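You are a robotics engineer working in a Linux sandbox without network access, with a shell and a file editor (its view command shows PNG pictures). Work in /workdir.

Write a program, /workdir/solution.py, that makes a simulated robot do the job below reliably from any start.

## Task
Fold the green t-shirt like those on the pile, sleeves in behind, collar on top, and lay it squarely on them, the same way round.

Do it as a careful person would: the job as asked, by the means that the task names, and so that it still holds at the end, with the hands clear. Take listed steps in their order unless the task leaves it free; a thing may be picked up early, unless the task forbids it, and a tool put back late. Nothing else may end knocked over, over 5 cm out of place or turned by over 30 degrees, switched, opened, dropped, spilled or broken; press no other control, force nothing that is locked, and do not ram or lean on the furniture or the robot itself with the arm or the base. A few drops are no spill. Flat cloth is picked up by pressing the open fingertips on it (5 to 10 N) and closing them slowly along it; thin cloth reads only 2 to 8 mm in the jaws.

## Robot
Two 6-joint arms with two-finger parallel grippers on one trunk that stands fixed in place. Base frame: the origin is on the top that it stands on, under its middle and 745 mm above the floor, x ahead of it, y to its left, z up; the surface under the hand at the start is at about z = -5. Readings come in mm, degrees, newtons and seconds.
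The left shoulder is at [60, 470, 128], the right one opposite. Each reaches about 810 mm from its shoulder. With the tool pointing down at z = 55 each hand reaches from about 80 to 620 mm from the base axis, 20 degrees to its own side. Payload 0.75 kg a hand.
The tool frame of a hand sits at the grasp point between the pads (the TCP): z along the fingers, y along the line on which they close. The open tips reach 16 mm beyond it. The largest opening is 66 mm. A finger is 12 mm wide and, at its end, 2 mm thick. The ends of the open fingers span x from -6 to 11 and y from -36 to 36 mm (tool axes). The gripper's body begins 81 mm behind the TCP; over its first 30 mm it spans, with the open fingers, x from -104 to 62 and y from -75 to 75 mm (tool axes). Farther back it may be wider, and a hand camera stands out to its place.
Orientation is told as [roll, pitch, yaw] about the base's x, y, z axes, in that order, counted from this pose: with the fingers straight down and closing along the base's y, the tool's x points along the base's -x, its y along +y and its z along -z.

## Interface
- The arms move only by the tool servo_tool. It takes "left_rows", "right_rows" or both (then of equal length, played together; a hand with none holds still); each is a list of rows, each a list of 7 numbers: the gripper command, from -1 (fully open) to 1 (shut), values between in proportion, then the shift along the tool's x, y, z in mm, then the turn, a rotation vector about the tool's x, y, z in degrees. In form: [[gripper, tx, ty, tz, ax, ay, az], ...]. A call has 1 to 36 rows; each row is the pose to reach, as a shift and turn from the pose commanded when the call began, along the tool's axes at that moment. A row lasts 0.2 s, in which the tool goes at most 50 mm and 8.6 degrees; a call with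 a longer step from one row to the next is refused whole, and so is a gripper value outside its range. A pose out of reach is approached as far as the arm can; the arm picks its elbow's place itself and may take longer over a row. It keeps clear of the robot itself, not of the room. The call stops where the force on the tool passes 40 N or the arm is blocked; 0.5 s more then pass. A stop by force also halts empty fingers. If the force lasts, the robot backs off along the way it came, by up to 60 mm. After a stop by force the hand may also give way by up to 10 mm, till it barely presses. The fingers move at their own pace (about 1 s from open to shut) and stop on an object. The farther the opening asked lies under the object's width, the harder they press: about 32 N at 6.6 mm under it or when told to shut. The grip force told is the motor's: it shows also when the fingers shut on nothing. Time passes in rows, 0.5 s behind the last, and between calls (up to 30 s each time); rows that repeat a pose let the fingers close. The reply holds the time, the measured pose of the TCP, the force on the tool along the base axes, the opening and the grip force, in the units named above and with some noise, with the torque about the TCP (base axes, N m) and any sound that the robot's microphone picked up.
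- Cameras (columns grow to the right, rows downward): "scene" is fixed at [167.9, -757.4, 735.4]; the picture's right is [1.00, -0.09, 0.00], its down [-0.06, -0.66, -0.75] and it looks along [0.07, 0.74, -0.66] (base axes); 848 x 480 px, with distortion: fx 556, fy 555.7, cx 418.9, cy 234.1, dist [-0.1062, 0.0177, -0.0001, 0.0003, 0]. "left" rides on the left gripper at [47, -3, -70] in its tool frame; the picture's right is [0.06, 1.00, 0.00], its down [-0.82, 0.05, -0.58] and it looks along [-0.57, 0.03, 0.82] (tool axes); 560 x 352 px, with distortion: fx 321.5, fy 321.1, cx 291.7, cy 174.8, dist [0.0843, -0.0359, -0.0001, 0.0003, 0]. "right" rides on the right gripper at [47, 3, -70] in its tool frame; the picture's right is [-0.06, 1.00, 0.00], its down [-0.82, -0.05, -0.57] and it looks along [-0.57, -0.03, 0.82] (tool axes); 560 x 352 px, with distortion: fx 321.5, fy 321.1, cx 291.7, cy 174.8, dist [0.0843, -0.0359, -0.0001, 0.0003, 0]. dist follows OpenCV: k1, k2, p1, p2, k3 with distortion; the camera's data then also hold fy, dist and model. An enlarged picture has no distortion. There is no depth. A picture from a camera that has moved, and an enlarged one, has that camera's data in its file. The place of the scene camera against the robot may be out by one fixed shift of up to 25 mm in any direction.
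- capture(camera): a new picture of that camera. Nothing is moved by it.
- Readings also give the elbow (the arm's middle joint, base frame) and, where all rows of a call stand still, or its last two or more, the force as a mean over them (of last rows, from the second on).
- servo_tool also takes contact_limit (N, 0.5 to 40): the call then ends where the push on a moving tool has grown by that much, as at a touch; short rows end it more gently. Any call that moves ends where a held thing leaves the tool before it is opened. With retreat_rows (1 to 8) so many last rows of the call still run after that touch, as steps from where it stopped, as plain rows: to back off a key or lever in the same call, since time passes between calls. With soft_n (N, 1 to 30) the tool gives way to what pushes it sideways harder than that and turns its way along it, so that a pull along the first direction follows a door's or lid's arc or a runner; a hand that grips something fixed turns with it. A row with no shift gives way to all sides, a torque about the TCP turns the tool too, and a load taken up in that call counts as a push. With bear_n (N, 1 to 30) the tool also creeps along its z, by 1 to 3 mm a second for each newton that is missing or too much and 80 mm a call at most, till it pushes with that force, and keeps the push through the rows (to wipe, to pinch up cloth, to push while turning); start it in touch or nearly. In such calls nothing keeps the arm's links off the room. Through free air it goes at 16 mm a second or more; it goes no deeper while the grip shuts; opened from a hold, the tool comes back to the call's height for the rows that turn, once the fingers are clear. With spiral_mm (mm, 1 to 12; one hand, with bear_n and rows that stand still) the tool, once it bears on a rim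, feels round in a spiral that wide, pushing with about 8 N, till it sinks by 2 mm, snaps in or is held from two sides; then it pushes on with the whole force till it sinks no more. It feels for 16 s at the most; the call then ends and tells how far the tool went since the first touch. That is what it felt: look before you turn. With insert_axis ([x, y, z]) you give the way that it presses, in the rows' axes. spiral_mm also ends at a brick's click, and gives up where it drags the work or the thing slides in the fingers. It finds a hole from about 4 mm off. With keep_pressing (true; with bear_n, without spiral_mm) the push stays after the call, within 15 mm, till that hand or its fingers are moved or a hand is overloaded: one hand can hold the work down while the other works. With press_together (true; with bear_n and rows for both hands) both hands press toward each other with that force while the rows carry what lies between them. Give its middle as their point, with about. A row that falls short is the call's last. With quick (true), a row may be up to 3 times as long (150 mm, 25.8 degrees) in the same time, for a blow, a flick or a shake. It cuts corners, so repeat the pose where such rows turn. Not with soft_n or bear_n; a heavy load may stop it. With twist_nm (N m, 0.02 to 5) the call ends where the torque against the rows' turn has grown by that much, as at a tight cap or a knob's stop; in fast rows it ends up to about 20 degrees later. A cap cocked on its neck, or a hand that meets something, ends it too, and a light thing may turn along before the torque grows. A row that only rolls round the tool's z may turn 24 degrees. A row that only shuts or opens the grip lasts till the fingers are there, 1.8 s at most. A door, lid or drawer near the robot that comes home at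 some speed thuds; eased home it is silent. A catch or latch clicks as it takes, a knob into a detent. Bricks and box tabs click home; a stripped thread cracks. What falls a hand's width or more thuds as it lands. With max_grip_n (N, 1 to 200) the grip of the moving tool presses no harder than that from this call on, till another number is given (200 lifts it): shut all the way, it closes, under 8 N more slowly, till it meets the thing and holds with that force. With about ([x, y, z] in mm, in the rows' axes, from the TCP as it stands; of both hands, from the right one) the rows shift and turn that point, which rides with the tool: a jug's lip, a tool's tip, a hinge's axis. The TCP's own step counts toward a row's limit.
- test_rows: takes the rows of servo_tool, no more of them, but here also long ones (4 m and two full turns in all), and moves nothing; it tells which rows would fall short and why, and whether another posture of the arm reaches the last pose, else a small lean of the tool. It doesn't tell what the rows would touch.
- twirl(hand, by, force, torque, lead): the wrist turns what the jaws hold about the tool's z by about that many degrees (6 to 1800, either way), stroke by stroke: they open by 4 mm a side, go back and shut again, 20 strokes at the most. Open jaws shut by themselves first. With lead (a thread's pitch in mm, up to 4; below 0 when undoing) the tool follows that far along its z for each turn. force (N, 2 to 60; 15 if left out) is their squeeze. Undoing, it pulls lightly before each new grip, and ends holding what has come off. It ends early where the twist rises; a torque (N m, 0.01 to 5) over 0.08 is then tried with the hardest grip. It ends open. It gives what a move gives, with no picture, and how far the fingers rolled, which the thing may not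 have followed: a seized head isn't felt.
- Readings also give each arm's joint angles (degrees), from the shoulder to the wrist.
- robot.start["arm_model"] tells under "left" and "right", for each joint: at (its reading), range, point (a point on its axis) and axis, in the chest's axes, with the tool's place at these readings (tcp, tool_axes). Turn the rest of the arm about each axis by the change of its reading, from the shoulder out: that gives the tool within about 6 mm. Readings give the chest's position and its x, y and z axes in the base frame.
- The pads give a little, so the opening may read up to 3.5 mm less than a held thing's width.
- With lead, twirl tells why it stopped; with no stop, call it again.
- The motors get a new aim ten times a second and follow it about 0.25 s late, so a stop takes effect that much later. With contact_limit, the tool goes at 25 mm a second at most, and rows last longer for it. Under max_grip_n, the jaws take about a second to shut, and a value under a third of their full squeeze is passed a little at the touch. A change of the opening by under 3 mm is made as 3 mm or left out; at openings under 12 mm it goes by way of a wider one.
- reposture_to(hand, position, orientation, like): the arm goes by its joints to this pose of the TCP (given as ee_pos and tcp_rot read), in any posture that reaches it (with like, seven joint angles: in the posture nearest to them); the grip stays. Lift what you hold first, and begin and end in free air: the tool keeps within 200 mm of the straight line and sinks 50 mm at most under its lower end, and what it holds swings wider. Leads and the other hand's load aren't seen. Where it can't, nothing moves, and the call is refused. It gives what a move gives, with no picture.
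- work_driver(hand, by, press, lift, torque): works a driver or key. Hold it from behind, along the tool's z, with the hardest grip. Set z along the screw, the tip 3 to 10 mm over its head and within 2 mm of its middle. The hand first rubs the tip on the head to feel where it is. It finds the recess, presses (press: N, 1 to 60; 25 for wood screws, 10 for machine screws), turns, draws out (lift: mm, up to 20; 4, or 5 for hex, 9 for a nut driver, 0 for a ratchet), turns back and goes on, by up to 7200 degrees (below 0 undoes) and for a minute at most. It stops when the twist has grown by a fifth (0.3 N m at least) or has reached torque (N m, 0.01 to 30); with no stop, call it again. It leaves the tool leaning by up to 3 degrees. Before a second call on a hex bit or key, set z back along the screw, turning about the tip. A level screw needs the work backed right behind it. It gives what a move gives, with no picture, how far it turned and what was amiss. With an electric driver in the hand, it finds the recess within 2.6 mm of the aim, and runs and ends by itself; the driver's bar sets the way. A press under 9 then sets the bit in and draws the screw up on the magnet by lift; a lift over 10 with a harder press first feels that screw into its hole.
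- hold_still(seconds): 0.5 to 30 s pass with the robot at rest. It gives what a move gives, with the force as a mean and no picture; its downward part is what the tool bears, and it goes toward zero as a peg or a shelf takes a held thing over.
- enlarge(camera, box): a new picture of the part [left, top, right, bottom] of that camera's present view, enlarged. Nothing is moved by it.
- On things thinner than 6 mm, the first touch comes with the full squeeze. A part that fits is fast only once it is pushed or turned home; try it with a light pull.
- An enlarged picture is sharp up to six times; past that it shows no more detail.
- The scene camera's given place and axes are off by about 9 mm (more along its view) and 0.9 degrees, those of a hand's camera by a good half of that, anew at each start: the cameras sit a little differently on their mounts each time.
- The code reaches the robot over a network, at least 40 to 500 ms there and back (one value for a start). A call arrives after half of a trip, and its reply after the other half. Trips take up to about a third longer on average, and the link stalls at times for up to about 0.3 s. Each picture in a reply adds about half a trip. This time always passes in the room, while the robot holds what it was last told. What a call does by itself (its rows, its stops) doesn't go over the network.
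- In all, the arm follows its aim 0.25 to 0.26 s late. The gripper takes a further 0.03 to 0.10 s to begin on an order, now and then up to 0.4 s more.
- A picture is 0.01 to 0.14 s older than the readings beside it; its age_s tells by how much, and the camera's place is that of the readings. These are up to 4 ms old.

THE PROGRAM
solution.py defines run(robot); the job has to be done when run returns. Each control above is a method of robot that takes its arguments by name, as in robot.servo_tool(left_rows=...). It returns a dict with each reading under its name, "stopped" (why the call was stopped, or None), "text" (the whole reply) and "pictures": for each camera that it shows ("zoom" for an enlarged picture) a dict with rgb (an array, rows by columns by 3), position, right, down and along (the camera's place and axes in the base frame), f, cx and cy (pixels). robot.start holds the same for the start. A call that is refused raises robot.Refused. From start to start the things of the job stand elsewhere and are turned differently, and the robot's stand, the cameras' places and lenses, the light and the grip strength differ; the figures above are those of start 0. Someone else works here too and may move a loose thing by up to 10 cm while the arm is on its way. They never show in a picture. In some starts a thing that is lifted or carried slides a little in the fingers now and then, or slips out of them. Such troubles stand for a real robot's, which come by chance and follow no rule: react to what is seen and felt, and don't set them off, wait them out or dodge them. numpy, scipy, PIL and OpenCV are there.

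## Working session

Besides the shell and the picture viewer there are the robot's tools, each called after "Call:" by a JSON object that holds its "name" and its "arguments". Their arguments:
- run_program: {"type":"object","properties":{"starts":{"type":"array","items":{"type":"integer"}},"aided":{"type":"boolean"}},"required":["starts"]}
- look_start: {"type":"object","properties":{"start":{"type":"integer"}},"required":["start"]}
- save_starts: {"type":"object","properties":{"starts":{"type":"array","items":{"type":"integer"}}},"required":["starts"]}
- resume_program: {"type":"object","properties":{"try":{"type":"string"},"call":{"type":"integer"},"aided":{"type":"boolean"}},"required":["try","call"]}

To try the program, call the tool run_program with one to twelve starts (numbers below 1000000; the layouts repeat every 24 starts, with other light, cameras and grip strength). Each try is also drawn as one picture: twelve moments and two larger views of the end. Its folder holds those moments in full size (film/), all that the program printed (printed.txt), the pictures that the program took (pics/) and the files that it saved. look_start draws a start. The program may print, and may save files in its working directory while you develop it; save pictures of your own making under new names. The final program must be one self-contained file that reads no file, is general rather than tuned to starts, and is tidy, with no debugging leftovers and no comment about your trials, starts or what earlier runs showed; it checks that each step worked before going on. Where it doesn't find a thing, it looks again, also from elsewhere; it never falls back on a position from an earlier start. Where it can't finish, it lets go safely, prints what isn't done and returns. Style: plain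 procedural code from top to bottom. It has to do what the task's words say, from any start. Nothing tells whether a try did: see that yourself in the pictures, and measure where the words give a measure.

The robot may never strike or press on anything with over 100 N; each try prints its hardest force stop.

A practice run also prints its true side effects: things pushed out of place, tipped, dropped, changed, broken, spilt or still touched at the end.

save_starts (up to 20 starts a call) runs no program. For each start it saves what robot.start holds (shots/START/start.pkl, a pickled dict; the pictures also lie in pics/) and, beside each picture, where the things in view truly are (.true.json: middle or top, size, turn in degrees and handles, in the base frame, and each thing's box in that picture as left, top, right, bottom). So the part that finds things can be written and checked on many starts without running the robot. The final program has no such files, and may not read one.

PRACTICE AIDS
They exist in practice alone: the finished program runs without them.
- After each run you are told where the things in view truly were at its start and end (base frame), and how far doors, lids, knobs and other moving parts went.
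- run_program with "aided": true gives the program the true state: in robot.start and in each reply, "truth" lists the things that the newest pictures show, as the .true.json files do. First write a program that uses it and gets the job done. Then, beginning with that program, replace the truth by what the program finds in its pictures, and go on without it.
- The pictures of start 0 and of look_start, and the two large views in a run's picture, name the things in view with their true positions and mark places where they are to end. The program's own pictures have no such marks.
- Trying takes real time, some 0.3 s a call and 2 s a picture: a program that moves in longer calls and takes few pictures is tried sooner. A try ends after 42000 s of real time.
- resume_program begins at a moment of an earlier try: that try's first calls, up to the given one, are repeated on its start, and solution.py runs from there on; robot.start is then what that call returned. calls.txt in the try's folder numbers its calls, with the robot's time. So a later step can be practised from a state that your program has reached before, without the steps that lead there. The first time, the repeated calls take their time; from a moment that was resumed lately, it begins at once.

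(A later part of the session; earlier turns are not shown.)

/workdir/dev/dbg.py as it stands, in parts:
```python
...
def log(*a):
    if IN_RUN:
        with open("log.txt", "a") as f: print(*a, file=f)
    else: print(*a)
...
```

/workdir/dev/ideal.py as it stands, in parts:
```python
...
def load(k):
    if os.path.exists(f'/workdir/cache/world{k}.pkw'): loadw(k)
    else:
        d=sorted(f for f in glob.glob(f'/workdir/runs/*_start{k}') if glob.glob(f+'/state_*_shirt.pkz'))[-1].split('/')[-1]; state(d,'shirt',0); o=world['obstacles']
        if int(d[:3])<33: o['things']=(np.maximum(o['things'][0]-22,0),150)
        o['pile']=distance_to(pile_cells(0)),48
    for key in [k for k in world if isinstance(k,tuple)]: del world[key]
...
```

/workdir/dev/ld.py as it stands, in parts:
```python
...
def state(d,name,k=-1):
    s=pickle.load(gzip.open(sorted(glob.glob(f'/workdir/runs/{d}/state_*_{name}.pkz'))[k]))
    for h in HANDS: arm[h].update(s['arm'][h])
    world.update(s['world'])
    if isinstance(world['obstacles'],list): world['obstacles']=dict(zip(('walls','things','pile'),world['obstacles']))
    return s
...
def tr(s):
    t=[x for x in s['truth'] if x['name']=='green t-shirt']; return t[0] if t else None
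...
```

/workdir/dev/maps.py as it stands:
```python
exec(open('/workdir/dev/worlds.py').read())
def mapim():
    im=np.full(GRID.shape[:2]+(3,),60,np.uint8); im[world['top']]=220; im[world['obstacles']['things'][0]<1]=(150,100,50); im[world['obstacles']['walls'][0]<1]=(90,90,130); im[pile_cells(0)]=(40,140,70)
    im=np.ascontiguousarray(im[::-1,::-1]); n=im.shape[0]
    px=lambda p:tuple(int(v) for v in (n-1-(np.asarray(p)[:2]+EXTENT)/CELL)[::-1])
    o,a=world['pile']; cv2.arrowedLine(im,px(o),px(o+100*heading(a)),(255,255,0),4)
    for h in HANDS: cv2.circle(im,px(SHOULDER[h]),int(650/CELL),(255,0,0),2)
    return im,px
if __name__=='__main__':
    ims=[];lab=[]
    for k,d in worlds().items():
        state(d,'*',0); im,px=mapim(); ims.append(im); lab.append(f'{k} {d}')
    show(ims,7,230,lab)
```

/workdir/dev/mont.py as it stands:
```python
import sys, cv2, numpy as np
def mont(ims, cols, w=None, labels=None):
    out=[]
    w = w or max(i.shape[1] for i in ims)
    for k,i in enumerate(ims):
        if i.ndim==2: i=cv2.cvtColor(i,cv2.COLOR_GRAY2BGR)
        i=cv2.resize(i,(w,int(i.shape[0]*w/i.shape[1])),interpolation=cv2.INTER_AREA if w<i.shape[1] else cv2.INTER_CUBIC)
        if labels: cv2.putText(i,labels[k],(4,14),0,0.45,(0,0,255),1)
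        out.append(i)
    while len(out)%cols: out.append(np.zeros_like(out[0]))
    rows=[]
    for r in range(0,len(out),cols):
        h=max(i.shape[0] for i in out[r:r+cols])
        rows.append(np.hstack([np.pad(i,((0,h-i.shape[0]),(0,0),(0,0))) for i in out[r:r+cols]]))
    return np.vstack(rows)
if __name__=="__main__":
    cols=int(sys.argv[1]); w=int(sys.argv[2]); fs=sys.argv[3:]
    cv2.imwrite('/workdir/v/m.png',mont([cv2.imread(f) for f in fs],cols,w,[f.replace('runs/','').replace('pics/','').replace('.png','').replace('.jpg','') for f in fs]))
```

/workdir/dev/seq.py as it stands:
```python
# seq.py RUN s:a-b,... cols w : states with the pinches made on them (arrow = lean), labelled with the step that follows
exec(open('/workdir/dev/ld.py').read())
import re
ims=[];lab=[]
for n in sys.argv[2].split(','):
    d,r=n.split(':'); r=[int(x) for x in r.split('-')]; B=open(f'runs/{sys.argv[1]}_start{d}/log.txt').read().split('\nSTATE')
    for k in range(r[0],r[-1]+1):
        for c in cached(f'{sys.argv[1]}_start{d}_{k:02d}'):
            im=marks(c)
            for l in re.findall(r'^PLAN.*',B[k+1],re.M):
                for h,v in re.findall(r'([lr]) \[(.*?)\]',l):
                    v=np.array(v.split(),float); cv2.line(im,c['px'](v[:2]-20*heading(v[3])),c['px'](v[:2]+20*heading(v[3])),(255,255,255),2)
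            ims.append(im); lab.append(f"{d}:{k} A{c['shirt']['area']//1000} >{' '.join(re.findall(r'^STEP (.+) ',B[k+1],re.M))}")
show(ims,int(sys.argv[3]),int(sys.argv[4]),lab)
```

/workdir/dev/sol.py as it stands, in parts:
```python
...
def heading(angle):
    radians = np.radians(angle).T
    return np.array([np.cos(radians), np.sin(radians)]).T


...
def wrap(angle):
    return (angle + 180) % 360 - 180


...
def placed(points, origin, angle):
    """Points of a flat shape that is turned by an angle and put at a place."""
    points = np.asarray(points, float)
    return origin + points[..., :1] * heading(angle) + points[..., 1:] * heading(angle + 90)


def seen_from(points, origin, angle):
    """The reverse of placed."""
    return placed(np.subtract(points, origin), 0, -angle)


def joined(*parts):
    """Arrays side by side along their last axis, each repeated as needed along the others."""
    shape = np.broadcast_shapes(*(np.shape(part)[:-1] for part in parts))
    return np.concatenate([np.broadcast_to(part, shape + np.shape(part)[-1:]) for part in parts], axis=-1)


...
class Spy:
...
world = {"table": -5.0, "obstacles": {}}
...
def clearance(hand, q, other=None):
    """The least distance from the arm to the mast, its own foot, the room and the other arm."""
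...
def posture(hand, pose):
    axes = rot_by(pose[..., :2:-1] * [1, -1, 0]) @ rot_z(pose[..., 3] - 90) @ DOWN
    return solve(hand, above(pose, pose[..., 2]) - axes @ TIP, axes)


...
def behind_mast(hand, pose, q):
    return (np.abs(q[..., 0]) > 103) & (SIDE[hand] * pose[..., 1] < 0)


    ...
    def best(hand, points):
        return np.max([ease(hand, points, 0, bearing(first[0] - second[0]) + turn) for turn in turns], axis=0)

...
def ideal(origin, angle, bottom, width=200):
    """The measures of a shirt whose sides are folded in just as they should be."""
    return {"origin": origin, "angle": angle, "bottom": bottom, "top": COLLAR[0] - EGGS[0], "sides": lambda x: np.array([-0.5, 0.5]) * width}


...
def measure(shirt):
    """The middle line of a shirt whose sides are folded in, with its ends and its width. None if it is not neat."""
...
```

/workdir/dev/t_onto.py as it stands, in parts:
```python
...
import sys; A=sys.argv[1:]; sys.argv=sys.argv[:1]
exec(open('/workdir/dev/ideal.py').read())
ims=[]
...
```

```bash
cd /workdir; export OMP_NUM_THREADS=1; grep -A1 "^SIDES_WAYS" dev/src_041/i_fold.py dev/src_037/i_fold.py; grep "^SIDE_FOLD" dev/src_041/*.py dev/src_037/*.py;  grep -h "top - bottom" dev/src_041/i_fold.py dev/src_037/i_fold.py; cat dev/tens.py; python3 dev/tens.py 044 sidesin | cut -c1-150
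```

```text
dev/src_041/i_fold.py:SIDES_WAYS = np.array([[(-28, 322), (-131, 210), (-174, 156), (-91, 94), (-30, 40), (0, 16)],
dev/src_041/i_fold.py-                       [(-42, 322), (-145, 207), (-175, 153), (-91, 93), (-30, 40), (0, 16)]])
--
dev/src_037/i_fold.py:SIDES_WAYS = np.array([[(-37, 330), (-140, 220), (-184, 166), (-96, 100), (-32, 42), (0, 16)],
dev/src_037/i_fold.py-                       [(-55, 330), (-158, 220), (-188, 166), (-98, 100), (-32, 42), (0, 16)]])
dev/src_041/g_shirt.py:SIDE_FOLD = np.array([(16, 84), (388, 76)], float)  # the pinches for a side's fold
dev/src_037/g_shirt.py:SIDE_FOLD = np.array([(16, 92), (388, 84)], float)  # the pinches for a side's fold
            plans.append(hang_by_two(grasps, top - bottom - 30, box(-175, 20, 220), SIDES_WAYS, later, [side], 35, flaw))
            plans.append(hang_by_two(grasps, top - bottom - 30, box(-175, 20, 220), SIDES_WAYS, later, [side], 35, flaw))
# tens.py RUN step : inward deflection and pull of both hands after the pinch and after the carry
import sys,glob,re,numpy as np
for d in sorted(glob.glob(f'/workdir/runs/{sys.argv[1]}_start*')):
    for b in open(d+'/log.txt').read().split('\nSTEP ')[1:]:
        if not re.match(sys.argv[2],b): continue
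        L=re.findall(r'#(\d+) (\w+) t=\S+ ([lr]) \[(.*?)\] err \[(.*?)\] F \[(.*?)\] w (\S+) g (\S+)',b.split('RESULT')[0]); C={}
        for n,f,h,p,e,F,w,g in L: C.setdefault(n,{})[h]=(np.array(p.split(),float),np.array(e.split(),float),np.array(eval(F)),float(w))
        out=[]
        for n,c in C.items():
            if len(c)==2 and c['l'][3]<20:
                u=c['r'][0]-c['l'][0]; u/=np.linalg.norm(u); out.append(f"in {c['l'][1]@u:.0f},{-c['r'][1]@u:.0f} up {c['l'][1][2]:.0f},{c['r'][1][2]:.0f} F {c['l'][2]@u:.0f},{-c['r'][2]@u:.0f} w {c['l'][3]},{c['r'][3]}")
        print(d.split('start')[1],b.split()[0],' | '.join(out),'SHORT' if 'row 1 (' in b else '')
100 sidesin in -2,-1 up 5,5 F 3,-1 w 5.1,4.7 | in 0,1 up -1,1 F 2,-0 w 4.2,3.9 | in -1,2 up -1,-6 F 2,1 w 4.2,3.9 
100 sidesin in -4,-1 up 5,5 F 1,1 w 4.2,4.0 | in 0,2 up -2,-5 F 3,-0 w 3.5,3.5 | in -1,3 up 1,-9 F -0,2 w 3.5,3.5 
100 sidesin in -2,-1 up 5,6 F 3,-0 w 5.1,4.0 | in 2,4 up 1,-16 F 2,0 w 4.3,3.6 | in 2,3 up -1,-2 F 1,1 w 4.3,3.6 
100 sidesin in -4,-4 up 5,5 F -2,-1 w 3.1,4.5 | in -1,3 up -2,-16 F 1,-1 w 2.9,3.1 | in 1,2 up -0,-1 F 1,1 w 2.9,3.1 
100 sidesin in -5,-1 up 5,5 F -0,1 w 5.2,4.2 | in 1,1 up -0,-3 F 2,1 w 4.4,3.5 | in 2,3 up 1,-9 F 1,-1 w 4.4,3.5 
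101 sidesin in -3,3 up 4,4 F 3,-1 w 4.4,4.4 | in 1,1 up -1,-4 F 7,3 w 4.1,4.4 
103 sidesin in -1,2 up 5,5 F 5,-3 w 3.4,3.4 | in -1,3 up -1,-2 F 2,1 w 3.1,3.4 | in -2,4 up -0,-10 F 1,-1 w 3.1,3.4 
103 sidesin in 1,-1 up 4,6 F 0,1 w 5.2,2.9 | in -3,-0 up 0,-8 F 1,3 w 4.2,2.6 
103 sidesin in 0,-1 up 4,6 F -3,-0 w 4.7,3.9 | in -1,-1 up -0,-6 F 0,3 w 3.4,3.9 
103 sidesin in -3,3 up 6,5 F 3,-0 w 3.9,4.4 | in 0,-1 up -2,-6 F 7,5 w 3.9,3.6 
105 sidesin in 1,-0 up 3,4 F -1,2 w 5.2,4.0 | in -1,1 up -1,-6 F -2,2 w 4.2,3.8 
105 sidesin in -5,0 up 4,5 F -1,-2 w 4.5,5.0 | in 3,-1 up -2,-8 F 7,4 w 4.0,4.6 
108 sidesin in 4,2 up 4,3 F 1,0 w 3.6,4.1 | in 0,-3 up -0,-1 F 2,-1 w 3.6,3.7 
108 sidesin in 1,1 up 4,3 F -3,-3 w 4.2,4.1 | in 0,-0 up -4,-1 F 4,-4 w 3.9,3.7 
109 sidesin in -1,0 up 5,5 F 2,-3 w 3.4,3.7 | in -2,-2 up -2,-5 F 0,3 w 3.2,3.5 
109 sidesin in 2,-1 up 3,6 F -0,0 w 4.0,4.0 | in -2,3 up -1,-1 F 0,-1 w 3.8,3.8 
109 sidesin in 1,-1 up 3,5 F -0,-1 w 4.2,4.2 | in 1,-1 up 1,-4 F 0,3 w 3.5,3.8 
111 sidesin in -1,2 up 5,5 F -2,-0 w 4.0,4.7 | in -0,-1 up -3,-5 F 6,4 w 3.8,4.4 
111 sidesin in 0,-2 up 3,5 F -3,0 w 3.5,3.4 | in -1,1 up -0,-4 F -1,4 w 2.8,3.2 
116 sidesin in -0,3 up 5,5 F -1,4 w 4.2,3.2 | in -1,-2 up 0,-4 F 1,4 w 3.8,3.0 
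116 sidesin in -1,3 up 4,5 F -0,5 w 4.2,3.8 | in -4,0 up -2,-7 F -2,7 w 3.8,3.5 
116 sidesin in 2,-2 up 3,6 F -1,2 w 4.5,3.8 | in -1,2 up -1,-0 F 1,-8 w 4.2,3.5 
116 sidesin in -7,5 up 5,4 F 1,1 w 3.4,3.5 | in -1,-2 up -1,-6 F 5,2 w 3.2,3.4 
116 sidesin in 5,-6 up 3,5 F -3,-2 w 3.5,3.5 | in 1,0 up 0,-0 F 1,-0 w 3.4,3.2 
116 sidesin in 2,-2 up 3,5 F -0,-0 w 3.4,2.9 | in 1,-1 up -2,0 F -0,-1 w 2.9,2.2 
119 sidesin in -5,6 up 5,5 F -0,0 w 3.8,3.5 | in 2,1 up -1,-7 F 3,5 w 3.8,3.5 
119 sidesin in 2,-3 up 2,5 F 0,-1 w 4.9,3.5 | in -1,3 up 2,-1 F 1,0 w 3.8,3.5 
119 sidesin in 0,-3 up 3,6 F -2,-5 w 4.9,0.0 
119 sidesin in -2,1 up 2,5 F 4,3 w 4.2,3.5 | in 0,-2 up -2,0 F -1,-5 w 3.8,3.1 
119 sidesin in 4,1 up 3,4 F -2,-0 w 4.9,3.5 | in -0,-2 up -4,2 F -2,0 w 4.5,3.5 
98 sidesin in -3,7 up 5,4 F 5,1 w 1.9,3.3 | in -4,-1 up -1,-2 F -2,1 w 1.9,2.9 
98 sidesin in 2,-2 up 4,5 F -2,0 w 4.3,3.4 | in -4,-1 up -1,-5 F -5,3 w 4.0,3.3 
98 sidesin in 1,-0 up 4,5 F -0,-2 w 3.8,3.8 | in -1,-1 up 1,-2 F 1,4 w 3.8,3.8 
```

```bash
cd /workdir; export OMP_NUM_THREADS=1; python3 dev/seq.py 044 108:0-26 9 205; cp v/m.png v/m1.png;  python3 dev/seq.py 044 99:0-26 9 205; cp v/m.png v/m2.png;  python3 dev/seq.py 044 114:0-26 9 205
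```

```text
(no output)
```

View /workdir/v/m1.png

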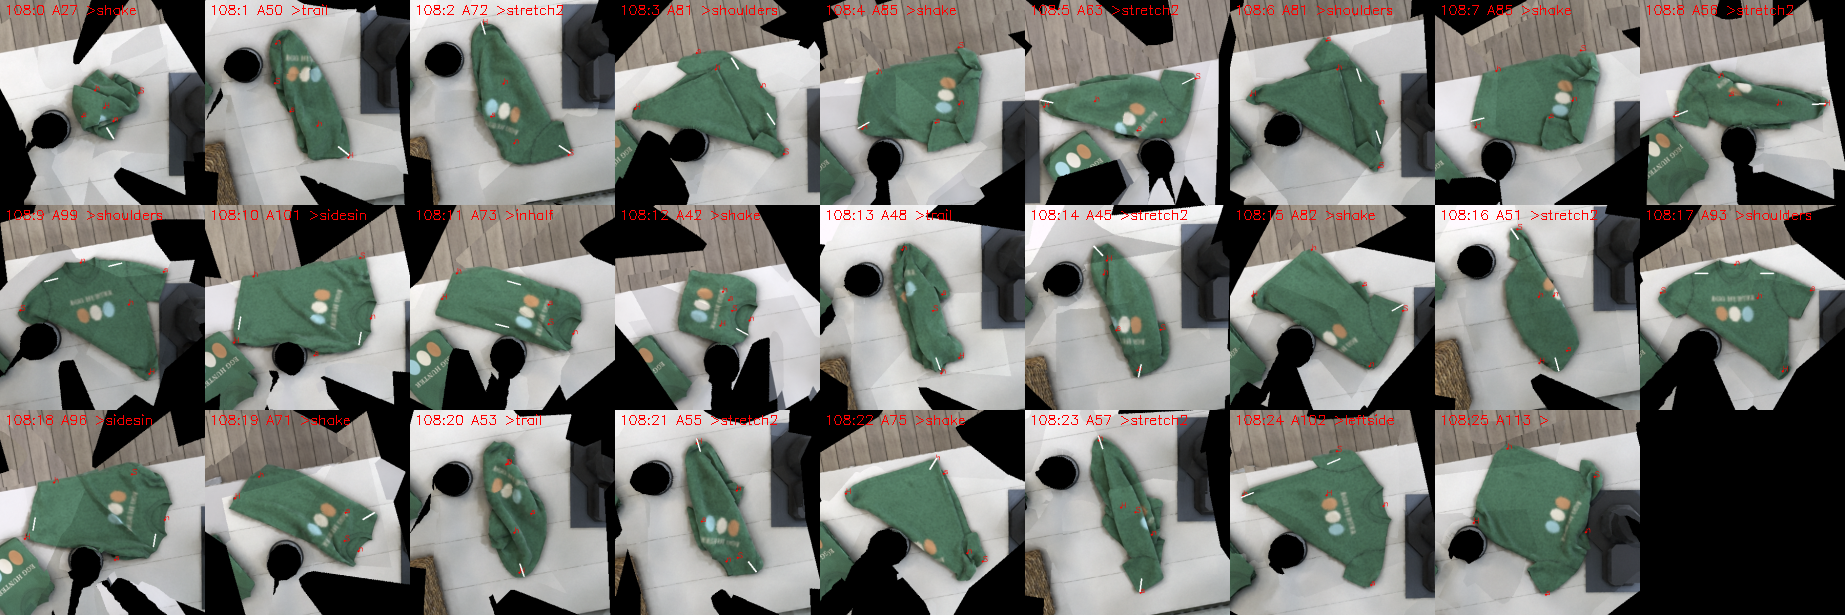

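View /workdir/v/m2.png

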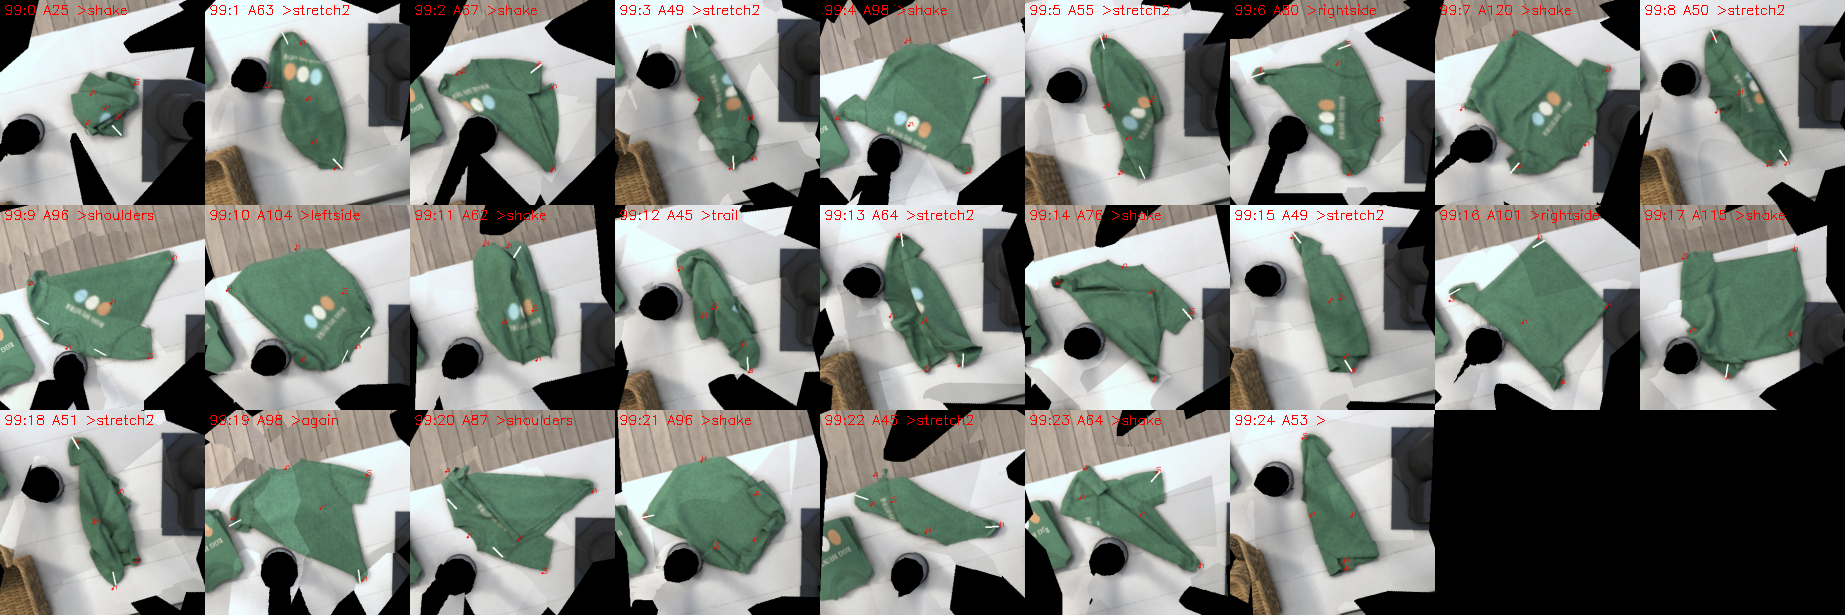

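View /workdir/v/m.png

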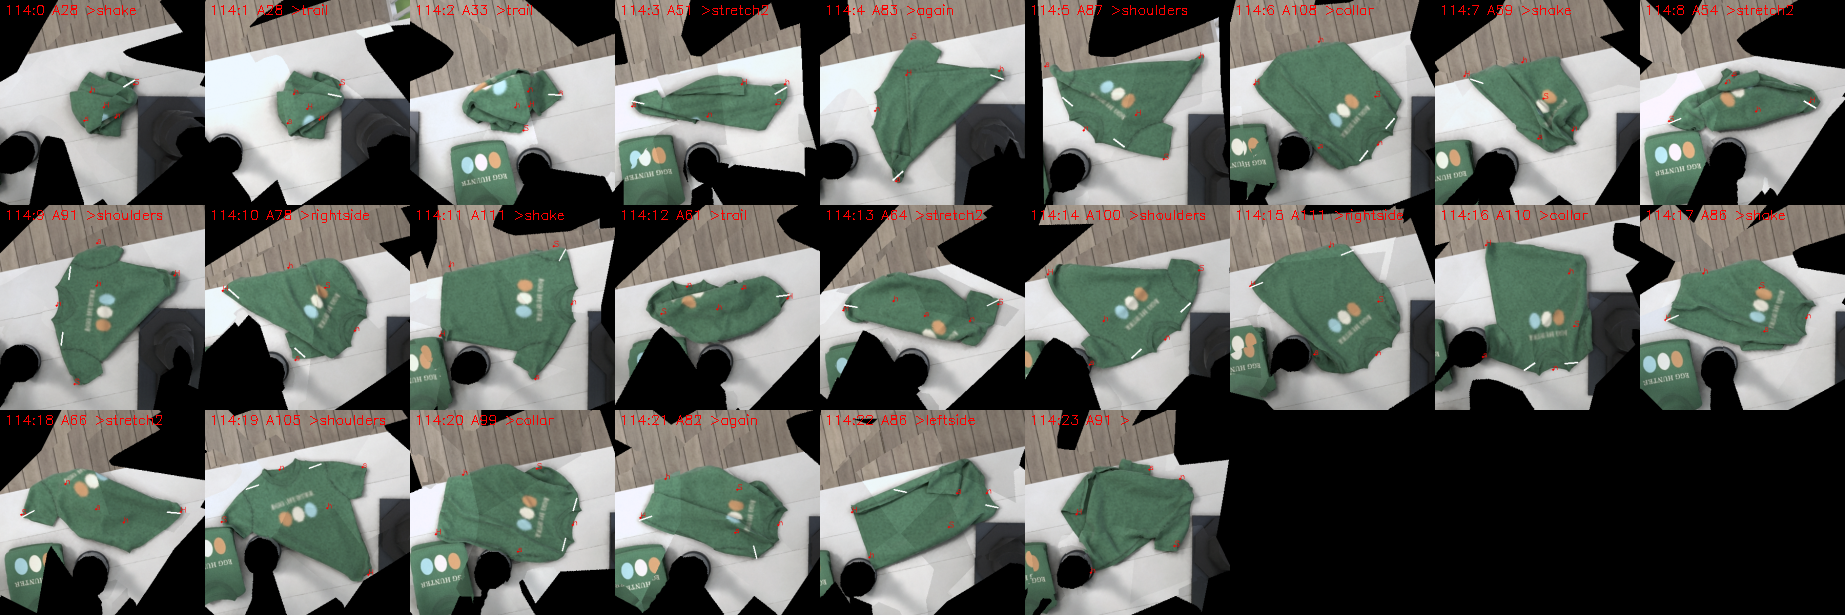

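```bash
cd /workdir; export OMP_NUM_THREADS=1; cat dev/t_next.py; cat dev/rev.py | head -30; python3 - <<'EOF'
import re
for s,ks in ((99,(4,7,10,17,21)),(114,(6,11,15,16,20)),(108,(3,4,6,7,25))):
    B=open(f'/workdir/runs/044_start{s}/log.txt').read().split('\nSTATE')
    for k in ks: print(s,k,' | '.join(re.sub(r'(\.\d\d)\d+',r'\1',l) for l in B[k+1].split('\n') if re.match('FLAT|CHORD|OPTION|FIT|STEP',l))[:420])
EOF
```

```text
# t_next.py RUN s:k,.. [v] : next step for cached states (parallel), drawn on the map
__name__='x'; exec(open('/workdir/dev/maps.py').read())
import multiprocessing as mp, subprocess
sol.LAG=0.1
def one(n):
    d,k=n.split(':'); d=f'{sys.argv[1]}_start{d}'; c=next(cached(f'{d}_{int(k):02d}')); state(d,'shirt',int(k)); t=time.time(); L=[]; sol.log=lambda *a:L.append(' '.join(map(str,a)))
    if int(sys.argv[1])<33: o=world['obstacles']; o['things']=(np.maximum(o['things'][0]-22,0),150)
    sh=c['shirt']
    try: name,pl=sol.next_step(sh,{},[])
    except Trouble: name,pl='NONE',None
    print(n,name,'%.0fs'%(time.time()-t),pl and (round(pl['twist']),round(pl.get('score',0))),*([l[7:] for l in L if l[:4]=='OPTI']+[l for l in L if l[:4]=='TRAC'] if len(sys.argv)>3 else []),flush=True)
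    im,px=mapim(); cv2.polylines(im,[np.array([px(q) for q in sh['outline']])],True,(0,90,0),3)
    if pl:
        for b in swept(pl['steps'],box(-170,60,92))[::2] if 'steps' in pl else []: cv2.polylines(im,[np.array([px(q) for q in b])],True,(0,0,255),1)
        for h,w in pl['poses'].items(): cv2.polylines(im,[np.array([px(q) for q in w])],False,(255,0,255) if h=='left' else (255,128,0),2)
    return im[110:580,200:700],f'{n} {name}'
R=[one(n) for n in sys.argv[2].split(',')]
show([r[0] for r in R],min(6,len(R)),260,[r[1] for r in R])
__name__='x'; exec(open('/workdir/dev/maps.py').read())
def loadw(k):
    s=pickle.load(gzip.open(f'/workdir/cache/world{k}.pkw'))
    for h in HANDS: arm[h].update(s['arm'][h])
    world.update(s['world'])
99 4 FLAT 0.82 | FIT [-256.8   66.6  336.8  179.9 -318.8] 5.73 | OPTION right side -1 None | OPTION left side 1 None | OPTION right side 1 None | STEP shake True
99 7 FLAT 0.71 | OPTION shoulders 1 None | OPTION right side 1 None | OPTION collar 1 None | STEP shake True
99 10 FLAT 0.85 | FIT [ 225.3 -251.8  121.7   17.6  264.5] 9.43 | OPTION hem 1 None | OPTION left side 1 [  0.5   5.5 -29.1  55. ] | OPTION right side 1 [   0.    20.1 -108.5   55. ] | STEP leftside True
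99 17 FLAT 0 | FIT flat [ 187.  -395.3  100.9] 13.16 | OPTION right side -1 None | OPTION right side 1 [  0.   18.  -89.3  55. ] | STEP shake True
99 21 FLAT 0 | FIT [ 267.4 -201.8  137.    14.9  268.3] 12.64 | STEP shake True
114 6 FLAT 0.87 | FIT [332.3   7.2 207.3 289.2 185.9] 9.58 | OPTION collar 1 None | OPTION shoulders 1 [  0.   78.3 -55.2  55. ] | OPTION collar 1 [  0.   8. -84.  70.] | STEP collar True
114 11 FLAT 0.97 | CHORD 1 -112.79 145.64 [-153.4  150. ] | CHORD -1 -254.96 149.87 [-153.4  150. ] | FIT [233.   93.3 264.7 109.   29. ] 6.06 | OPTION shoulders 1 None | OPTION right side 1 [  0.   25.7 -68.6  70. ] | OPTION collar 1 None | OPTION shoulders 1 None | OPTION right side 1 [  0.   25.4 -67.4  70. ] | OPTION collar 1 None | STEP shake True
114 15 FLAT 0.94 | CHORD 1 -188.53 152.00 [-153.3  150. ] | CHORD -1 -271.71 150.96 [-153.3  150. ] | FIT [ 197.1 -267.9  119.    18.3  266.6] 10.60 | OPTION hem 1 None | OPTION left side 1 None | OPTION right side 1 [   0.    21.4 -103.    55. ] | STEP rightside True
114 16 FLAT 0.50 | FIT [ 340.3 -190.6  190.2   90.9  123.4] 12.07 | OPTION shoulders 1 None | OPTION right side 1 [  0.   14.4 -75.2  70. ] | OPTION collar 1 [  0.    6.4 -84.7  70. ] | STEP collar True
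114 20 FLAT 0.92 | CHORD 1 -145.21 145.38 [-150.  150.] | CHORD -1 -259.93 148.34 [-150.  150.] | FIT [154.4 167.5 258.1 270.4  66.8] 11.62 | OPTION shoulders 1 [  0.   78.4 -52.5  55. ] | OPTION collar 1 [  0.    9.1 -84.3  70. ] | STEP collar True
108 3 FLAT 0 | FIT [171.6  66.6 206.7 318.6 108.5] 4.31 | OPTION shoulders 1 [   1.    23.9 -103.7   70. ] | OPTION right side 1 [   0.5   -2.  -148.6   55. ] | OPTION collar 1 [   1.   -32.6 -137.3   40. ] | STEP shoulders True
108 4 FLAT 0.89 | FIT [ 252.5 -293.7   81.9  303.4   95.8] 11.55 | CHORD 1 -76.73 92.38 [-158.2  150. ] | CHORD -1 -261.84 97.68 [-158.2  150. ] | STEP shake True
108 6 FLAT 0 | FIT [152.9  -4.4 194.6 316.3 104.6] 5.23 | OPTION shoulders 1 [   1.    24.5 -111.6   85. ] | OPTION right side 1 None | OPTION collar 1 None | STEP shoulders True
108 7 FLAT 0.87 | FIT [ 434.9 -215.4  149.7  234.1 -115.8] 9.82 | OPTION shoulders 1 [  0.   78.8 -71.3  55. ] | OPTION shoulders -1 [  1.   23.8 -92.4  55. ] | CHORD 1 -102.22 88.36 [-161.3  150. ] | CHORD -1 -265.34 84.99 [-161.3  150. ] | STEP shake True
108 25 FLAT 0.92 | CHORD 1 -257.50 59.83 [-150.  150.] | CHORD -1 -239.93 133.27 [-150.  150.] | OPTION left side 1 [   0.     6.6 -119.    55. ] | OPTION right side 1 None
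```

```bash
cd /workdir; cat src/b_arm.py | sed -n 1,102p; grep -n "def free_top" -B22 -A6 src/*.py | cut -d- -f3- | cut -c1-170
```

```text
# ---------------------------------------------------------------- arm model

SHOULDER = {hand: np.array([60.0, 470.0 * SIDE[hand], 128.0]) for hand in HANDS}
UPPER_ARM, ELBOW_BEND, FOREARM, TOOL_LENGTH = 305.94, 11.31, 300.0, 199.7
JOINT_RANGE = np.array([[-168, 168], [-98, 66], [24, 168], [-165, 165], [12, 119], [-166, 166]], float)
DOWN = np.diag([-1.0, 1.0, -1.0])
TUCKED = np.array([0.0, -45.0, 120.0, 0.0, 95.0, 0.0])
OPEN, SHUT = 66.0, 0.0
# Balls (x, y, z, radius) that cover the hand, in tool axes, and the robot's mast.
HAND_BALLS = np.array([[0, 0, -150, 34], [-88, 0, -122, 36], [41, 0, -95, 24], [0, 52, -92, 32], [0, -52, -92, 32],
                       [0, 36, -50, 29], [0, -36, -50, 29], [2, 33, 0, 12], [2, -33, 0, 12]], float)
MAST_BALLS = np.array([[0, 0, 32, 54], [-170, 0, 630, 35], [-110, 0, 675, 75]]
                      + [[4 - 164 * t, 0, 90 + 490 * t, 23] for t in np.linspace(0, 1, 24)])
# What is calibrated for each arm, and how far off each figure is likely to be.
JOINTS, LENS_TURN, LENS_SHIFT, FOOT_TURN, FOOT_SHIFT, FOCUS = (
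    slice(0, 6), slice(6, 9), slice(9, 12), slice(12, 15), slice(15, 18), 18)
SPREAD = np.array([1, .2, .4, 2.5, 2, 2.2, .3, .3, .3, 5, 5, 5, .2, .2, .01, 2, 2, 2, .004])

arm = {hand: {"fix": np.zeros(len(SPREAD)), "opening": OPEN, "touch": 3.5, "gains": np.ones(3)} for hand in HANDS}
world = {"table": -5.0, "obstacles": {}}
link = {}


def reading(hand, name):
    return np.array(link["reply"][f"{hand}_{name}"], float)


def read_joints(hand):
    mirror = -SIDE[hand]
    return np.delete(reading(hand, "joint angles"), 2) * [mirror, 1, 1, mirror, 1, mirror]


def true_joints(hand):
    return read_joints(hand) + arm[hand]["fix"][JOINTS]


def chain(q):
    """Elbow, wrist, TCP and tool axes of an ideal arm, from its shoulder."""
    swing = rot_z(q[..., 0])
    elbow = (swing @ rot_y(q[..., 1] + ELBOW_BEND))[..., 2] * UPPER_ARM
    forearm = swing @ rot_y(q[..., 1] + q[..., 2])
    wrist = elbow + forearm[..., 2] * FOREARM
    axes = forearm @ rot_z(q[..., 3]) @ rot_y(q[..., 4]) @ rot_z(q[..., 5])
    return elbow, wrist, wrist + axes[..., 2] * TOOL_LENGTH, axes


def tool_pose(hand, q, fix=None):
    fix = arm[hand]["fix"] if fix is None else fix
    foot = rot_by(fix[FOOT_TURN])
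    tcp, axes = chain(q)[2:]
    return SHOULDER[hand] + fix[FOOT_SHIFT] + tcp @ foot.T, foot @ axes


def solve(hand, tcp, axes):
    """The joint angles that put the tool at a pose; not a number where it is out of reach."""
    fix = arm[hand]["fix"]
    foot = rot_by(fix[FOOT_TURN])
    wrist = (tcp - axes[..., 2] * TOOL_LENGTH - SHOULDER[hand] - fix[FOOT_SHIFT]) @ foot
    cos = np.clip((norm(wrist) ** 2 - UPPER_ARM ** 2 - FOREARM ** 2) / (2 * UPPER_ARM * FOREARM), -1, 1)
    swing, bend = bearing(wrist), np.degrees(np.arccos(cos))
    lift = np.degrees(np.arccos(wrist[..., 2] / norm(wrist))) - bearing(FOREARM * heading(bend) + (UPPER_ARM, 0))
    rest = inverse(foot @ rot_z(swing) @ rot_y(lift + bend)) @ axes
    q = np.stack([swing, lift - ELBOW_BEND, bend + ELBOW_BEND, bearing(rest[..., 2]),
                  np.degrees(np.arccos(rest[..., 2, 2].clip(-1, 1))), -bearing(-rest[..., 2, :])], axis=-1)
    return np.where(np.all(q == q.clip(*JOINT_RANGE.T), axis=-1, keepdims=True), q, np.nan)


def arm_balls(hand, q):
    """Balls that cover an arm: two for its foot, six for the upper arm, seven for the forearm, then the hand."""
    *points, axes = chain(q)
    elbow, wrist, tcp = (point[..., None, :] for point in points)
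    t = np.linspace(0, 1, 7)[:, None]
    middles = np.concatenate([0 * tcp + [[0, 0, -100], [-148, 0, -85]], elbow * t[:-1], elbow + (wrist - elbow) * t,
                              tcp + HAND_BALLS[:, :3] @ inverse(axes)], axis=-2)
    radii = np.r_[117, 76, 55, 35, 35, 35, 35, 45, 55, 45, 32, 32, 38, 38, 36, HAND_BALLS[:, 3]]
    return joined(middles + SHOULDER[hand], radii[:, None])


def gap(a, b):
    """The least distance between two sets of balls."""
    squares = (norm(a[..., :3]) ** 2)[..., None] + (norm(b[..., :3]) ** 2)[..., None, :] - 2 * a[..., :3] @ inverse(b[..., :3])
    return ((np.sqrt(squares + 1e-6) - b[..., None, :, 3]).min(axis=-1) - a[..., 3]).min(axis=-1)


def clearance(hand, q, other=None):
    """The least distance from the arm to the mast, its own foot, the room and the other arm."""
    least, reached = np.full(q.shape[:-1], -np.inf), np.isfinite(q[..., 0])
    balls = arm_balls(hand, q[reached])
    moving = balls[:, 4:]
    height, radii = moving[..., 2] - world["table"], moving[..., 3]
    misread = SHOULDER[hand][1] * np.radians(arm[hand]["fix"][0]) / 2
    mast = MAST_BALLS + (misread, 0, 0, abs(misread))  # also where it seems to be by the arm's readings
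    gaps = [gap(moving, mast), gap(balls[:, 14:], balls[:, :6]), (height - radii)[:, :-4].min(axis=1)]
    if other is not None:
        gaps.append(gap(moving, arm_balls(OTHER[hand], other)))
    for distance, top in world["obstacles"].values():
        room = np.hypot(at(distance, moving), np.maximum(height - top, 0)) - radii
        gaps.append((room if top > 60 else room[:, :-4]).min(axis=1))
    least[reached] = np.min(gaps, axis=0)
    return least


        arm[hand]["q"] = arm[hand]["q"] + (fix - arm[hand]["fix"])[JOINTS]
        arm[hand]["fix"] = fix
    eggs = fit.x[2 * size:].reshape(3, 3)
    world["table"] = eggs[:, 2].mean() - EGG_HEIGHT
    return eggs


def set_pile(eggs):
    """Note where the pile lies, from the eggs of its print. Its angle is the way that the collar points."""
    angle = bearing(eggs[2] - eggs[0]) + 90
    world["pile"] = eggs[:, :2].mean(axis=0) + EGGS_BELOW_MIDDLE * heading(angle), angle
    world["obstacles"]["pile"] = distance_to(pile_cells(0)), PILE_HEIGHT + 10


def over_pile(points, margin=0):
    return np.all(np.abs(seen_from(points, *world["pile"])) < PILE_SIZE / 2 + margin, axis=-1)


def pile_cells(margin):
    return over_pile(GRID, margin)


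src/e_survey.py:96:def free_top():
    return world["top"] & ~pile_cells(8)


def long_edges(cells, brown, plain, slope):
    """The table's free edge, where the floor begins, and the edge opposite: outward direction and distances."""
    change = np.dstack(np.gradient(ndimage.gaussian_filter(brown.astype(float) - plain, 1.5)))
```

```bash
cd /workdir; export OMP_NUM_THREADS=1; (WHY=1 timeout 200 python3 -u dev/t_onto.py 108,99 40 > /tmp/a1.txt; cp v/m.png v/m1.png) & sleep 1; cat > /tmp/t.py <<'EOF'
import sys; sys.argv=sys.argv[:1]
exec(open('/workdir/dev/ideal.py').read())
for k in (114,18,108):
    load(k); m,w=world['pile']; print(k,m.round(),round(w))
    for x in (38,24,0,-20,-38,-55,-70):
        out=[]
        for z in (56,150,220):
            p=placed((x,50),m,w); best=(-99,)
            L=np.array([l*heading(a) for l in range(0,91,10) for a in range(0,360,15)])
            n=0
            for line in (w+90,w-90):
                P=joined(p,[z,line],L); q=posture('right',P); c=np.where(sol.behind_mast('right',P,q),-99,clearance('right',q)); n+=(c>8).sum()
                if c.max()>best[0]: best=(round(c.max()),seen_from(L[c.argmax()],0,w).round().tolist())
            out.append((n,best))
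        print('  ',x,p.round(),str(out).replace('np.int64',''))
EOF
timeout 200 python3 /tmp/t.py; WHY=1 timeout 200 python3 -u dev/t_onto.py 114 40; wait; cat /tmp/a1.txt
```

```text
114 [-39. 152.] 191
   38 [-67.  95.] [((0), (-1, [30.0, 2.0])), ((0), (7, [59.0, -11.0])), ((8), (17, [59.0, -11.0]))]
   24 [-53.  98.] [((0), (-1, [20.0, 1.0])), ((11), (14, [69.0, -13.0])), ((15), (26, [69.0, -13.0]))]
   0 [-29. 103.] [((0), (4, [29.0, -6.0])), ((24), (30, [59.0, -11.0])), ((32), (35, [79.0, -15.0]))]
   -20 [-10. 106.] [((3), (9, [10.0, 1.0])), ((44), (37, [59.0, -11.0])), ((46), (45, [88.0, -17.0]))]
   -38 [  8. 110.] [((28), (14, [20.0, -4.0])), ((55), (45, [27.0, -13.0])), ((53), (56, [45.0, -22.0]))]
   -55 [ 25. 113.] [((91), (23, [39.0, -8.0])), ((67), (55, [27.0, -13.0])), ((61), (69, [45.0, -22.0]))]
   -70 [ 39. 116.] [((109), (33, [29.0, -6.0])), ((76), (66, [27.0, -13.0])), ((66), (80, [45.0, -22.0]))]
18 [-39. 152.] 191
   38 [-67.  95.] [((0), (0, [30.0, 2.0])), ((0), (6, [59.0, -11.0])), ((8), (17, [59.0, -11.0]))]
   24 [-53.  98.] [((0), (-1, [39.0, -8.0])), ((11), (14, [69.0, -13.0])), ((15), (25, [69.0, -13.0]))]
   0 [-29. 103.] [((0), (4, [29.0, -6.0])), ((23), (30, [59.0, -11.0])), ((32), (34, [79.0, -15.0]))]
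   -20 [-10. 106.] [((3), (10, [10.0, 1.0])), ((44), (37, [59.0, -11.0])), ((46), (45, [88.0, -17.0]))]
   -38 [  8. 110.] [((28), (14, [10.0, -2.0])), ((55), (44, [27.0, -13.0])), ((53), (56, [45.0, -22.0]))]
   -55 [ 25. 113.] [((92), (23, [39.0, -8.0])), ((66), (55, [27.0, -13.0])), ((61), (69, [45.0, -22.0]))]
   -70 [ 39. 116.] [((109), (33, [29.0, -6.0])), ((75), (66, [27.0, -13.0])), ((66), (80, [45.0, -22.0]))]
108 [-54. 211.] 220
   38 [-50. 148.] [((11), (37, [23.0, -33.0])), ((24), (61, [28.0, -41.0])), ((22), (67, [40.0, -58.0]))]
   24 [-40. 157.] [((18), (46, [23.0, -33.0])), ((26), (72, [34.0, -49.0])), ((23), (78, [45.0, -66.0]))]
   0 [-21. 173.] [((16), (52, [13.0, -38.0])), ((26), (73, [17.0, -47.0])), ((23), (86, [20.0, -57.0]))]
   -20 [ -6. 186.] [((24), (55, [3.0, -40.0])), ((31), (92, [17.0, -47.0])), ((28), (104, [24.0, -66.0]))]
   -38 [  8. 197.] [((23), (55, [-7.0, -39.0])), ((34), (101, [20.0, -57.0])), ((28), (119, [27.0, -75.0]))]
   -55 [ 21. 208.] [((25), (55, [-7.0, -39.0])), ((33), (101, [4.0, -50.0])), ((28), (112, [5.0, -60.0]))]
   -70 [ 32. 218.] [((24), (55, [3.0, -40.0])), ((32), (116, [4.0, -50.0])), ((28), (126, [5.0, -60.0]))]
114 [-39. 152.] 191 0 40 123 {'r11': 908, 'r10': 628, 'mast': 302, 'all': 298, 'lpinch': 215, 'r12': 95, 'l6:q6': 82, 'l9:q6': 47, 'l6:q5<': 43}
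108 [-54. 211.] 220 8 40 40 {'mast': 284, 'all': 210, 'lpinch': 199, 'l5:q6': 42, 'r6:q5<': 19, 'l6:q6': 16, 'r10:hit': 14, 'r5:q6': 14, 'l0:hit': 12}
99 [ 43. 219.] 203 9 40 38 {'all': 332, 'lpinch': 316, 'mast': 140, 'l6:q6': 21, 'r6:q5<': 15, 'l0:hit': 12, 'r10:q6': 10, 'rpinch': 9, 'r10:q5<': 8}
```

```bash
cd /workdir; export OMP_NUM_THREADS=1; python3 dev/tens.py 044 onto | cut -c1-170; cat > /tmp/t.py <<'EOF'
exec(open('/workdir/dev/ld.py').read())
import re
sol.log=lambda *a:None
for n in '100:7,100:38,101:10,103:20,105:12,109:27,111:13,116:24,98:18,98:31'.split(','):
    s,k=n.split(':'); k=int(k); d=f'044_start{s}'; B=open(f'runs/{d}/log.txt').read().split('\nSTATE')
    P=[np.array(v.split(),float) for v in re.findall(r'\[(.*?)\]',re.findall(r'^PLAN.*',B[k],re.M)[0])]; h=re.findall(r'^PLAN (.)',B[k],re.M)[0]
    if h=='r': P=P[2:]+P[:2]
    st=state(d,'shirt',k-1); sh=st['shirt']; pk=measure(sh); t=tr(st); m,w=world['pile']
    c0=seen_from(np.array(t['corners']+[t['neck']])[:,:2],placed(((pk['top']+pk['bottom'])/2-2,0),pk['origin'],pk['angle']),pk['angle'])
    t=tr(state(d,'shirt',k)); c1=seen_from(np.array(t['corners']+[t['neck']])[:,:2],m,w)
    def f(c): r=c[:4][c[:4,0]<0]; r=r[r[:,1].argsort()]; return f"rear {r.mean(0).round()} tilt {r[1,0]-r[0,0]:.0f} neck {c[4].round()}"
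    print(n,'turn',round(wrap(w-pk['angle'])),'L',seen_from(P[0][4:],0,pk['angle']).round(),seen_from(P[1][4:],0,w).round(),'R',seen_from(P[2][4:],0,pk['angle']).round(),seen_from(P[3][4:],0,w).round(),f(c0),'->',f(c1))
EOF
python3 /tmp/t.py | sed 's/\.\( \|\]\)/\1/g' | tr -s ' '
```

```text
100 onto in 4,7 up 4,7 F 1,5 w 10.1,11.2 | in 3,2 up 2,2 F 1,2 w 9.2,9.4 
100 onto in 5,8 up 5,9 F 3,4 w 8.5,11.3 | in 5,4 up 4,2 F 3,3 w 7.5,10.1 
101 onto in 8,7 up 10,6 F 1,3 w 10.2,8.5 | in 7,5 up 9,3 F -4,6 w 9.5,8.2 
103 onto in 7,9 up 8,8 F 2,5 w 12.2,7.8 | in 3,5 up 5,2 F 5,7 w 11.7,7.8 
105 onto in 8,8 up 7,6 F 2,1 w 8.2,9.2 | in 4,4 up 5,1 F 8,8 w 7.6,8.8 
109 onto in 4,8 up 6,10 F 1,4 w 8.3,8.3 | in 6,1 up 3,2 F -8,-2 w 8.0,7.8 
111 onto in 7,8 up 6,8 F 2,4 w 7.6,10.2 | in 5,5 up 1,2 F 11,4 w 6.8,9.2 
116 onto in 6,7 up 4,4 F 4,6 w 6.6,7.7 | in 4,2 up 1,0 F -4,7 w 5.0,7.2 | in 3,4 up -4,0 F 12,4 w 5.0,7.2 
98 onto in 9,6 up 6,6 F 1,1 w 6.3,5.0 
98 onto in 8,6 up 6,8 F 0,1 w 6.6,6.3 | in 4,4 up 4,3 F 5,2 w 6.1,5.0 
98 onto in 8,6 up 6,5 F 1,12 w 7.9,10.0 | in 5,4 up 3,2 F 5,4 w 7.6,9.3 
100:7 turn 39 L [ -0 -42] [ -0 -35] R [10 32] [10 32] rear [-108 5] tilt -4 neck [107 -2] -> rear [-106 -5] tilt -10 neck [106 -11]
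100:38 turn 32 L [ -0 -42] [ 0 -35] R [10 32] [10 32] rear [-102 3] tilt 11 neck [103 -1] -> rear [-101 -9] tilt -9 neck [108 -6]
101:10 turn -24 L [ -0 -42] [ -0 -35] R [ 8 31] [ 8 31] rear [-105 6] tilt 10 neck [103 13] -> rear [-106 -5] tilt -7 neck [96 23]
103:20 turn -10 L [ 0 -42] [ -0 -35] R [-0 32] [-0 32] rear [-103 -0] tilt 4 neck [103 -11] -> rear [-103 1] tilt 1 neck [99 -2]
105:12 turn -20 L [ -0 -42] [ -0 -35] R [-0 32] [-0 32] rear [-101 2] tilt 2 neck [106 12] -> rear [-101 -6] tilt -9 neck [109 19]
109:27 turn 34 L [ 10 -42] [ 10 -35] R [ 0 32] [-0 2] rear [-111 4] tilt 7 neck [113 18] -> rear [-103 -9] tilt -12 neck [115 16]
111:13 turn 89 L [ -0 -42] [ 0 -35] R [-18 28] [-18 28] rear [-101 -16] tilt -20 neck [102 -19] -> rear [-108 -19] tilt -17 neck [ 99 -22]
116:24 turn 6 L [-21 -38] [-21 -22] R [47 21] [40 13] rear [-97 -5] tilt -15 neck [115 -10] -> rear [-102 -21] tilt -60 neck [100 -23]
98:18 turn 57 L [ 0 -42] [ -0 -35] R [-0 42] [ 0 15] rear [-116 3] tilt -2 neck [115 39] -> rear [-123 22] tilt -71 neck [108 31]
98:31 turn -112 L [ -0 -42] [ -0 -35] R [47 21] [42 1] rear [-109 -8] tilt 2 neck [112 -3] -> rear [-99 -11] tilt -4 neck [118 -3]
```

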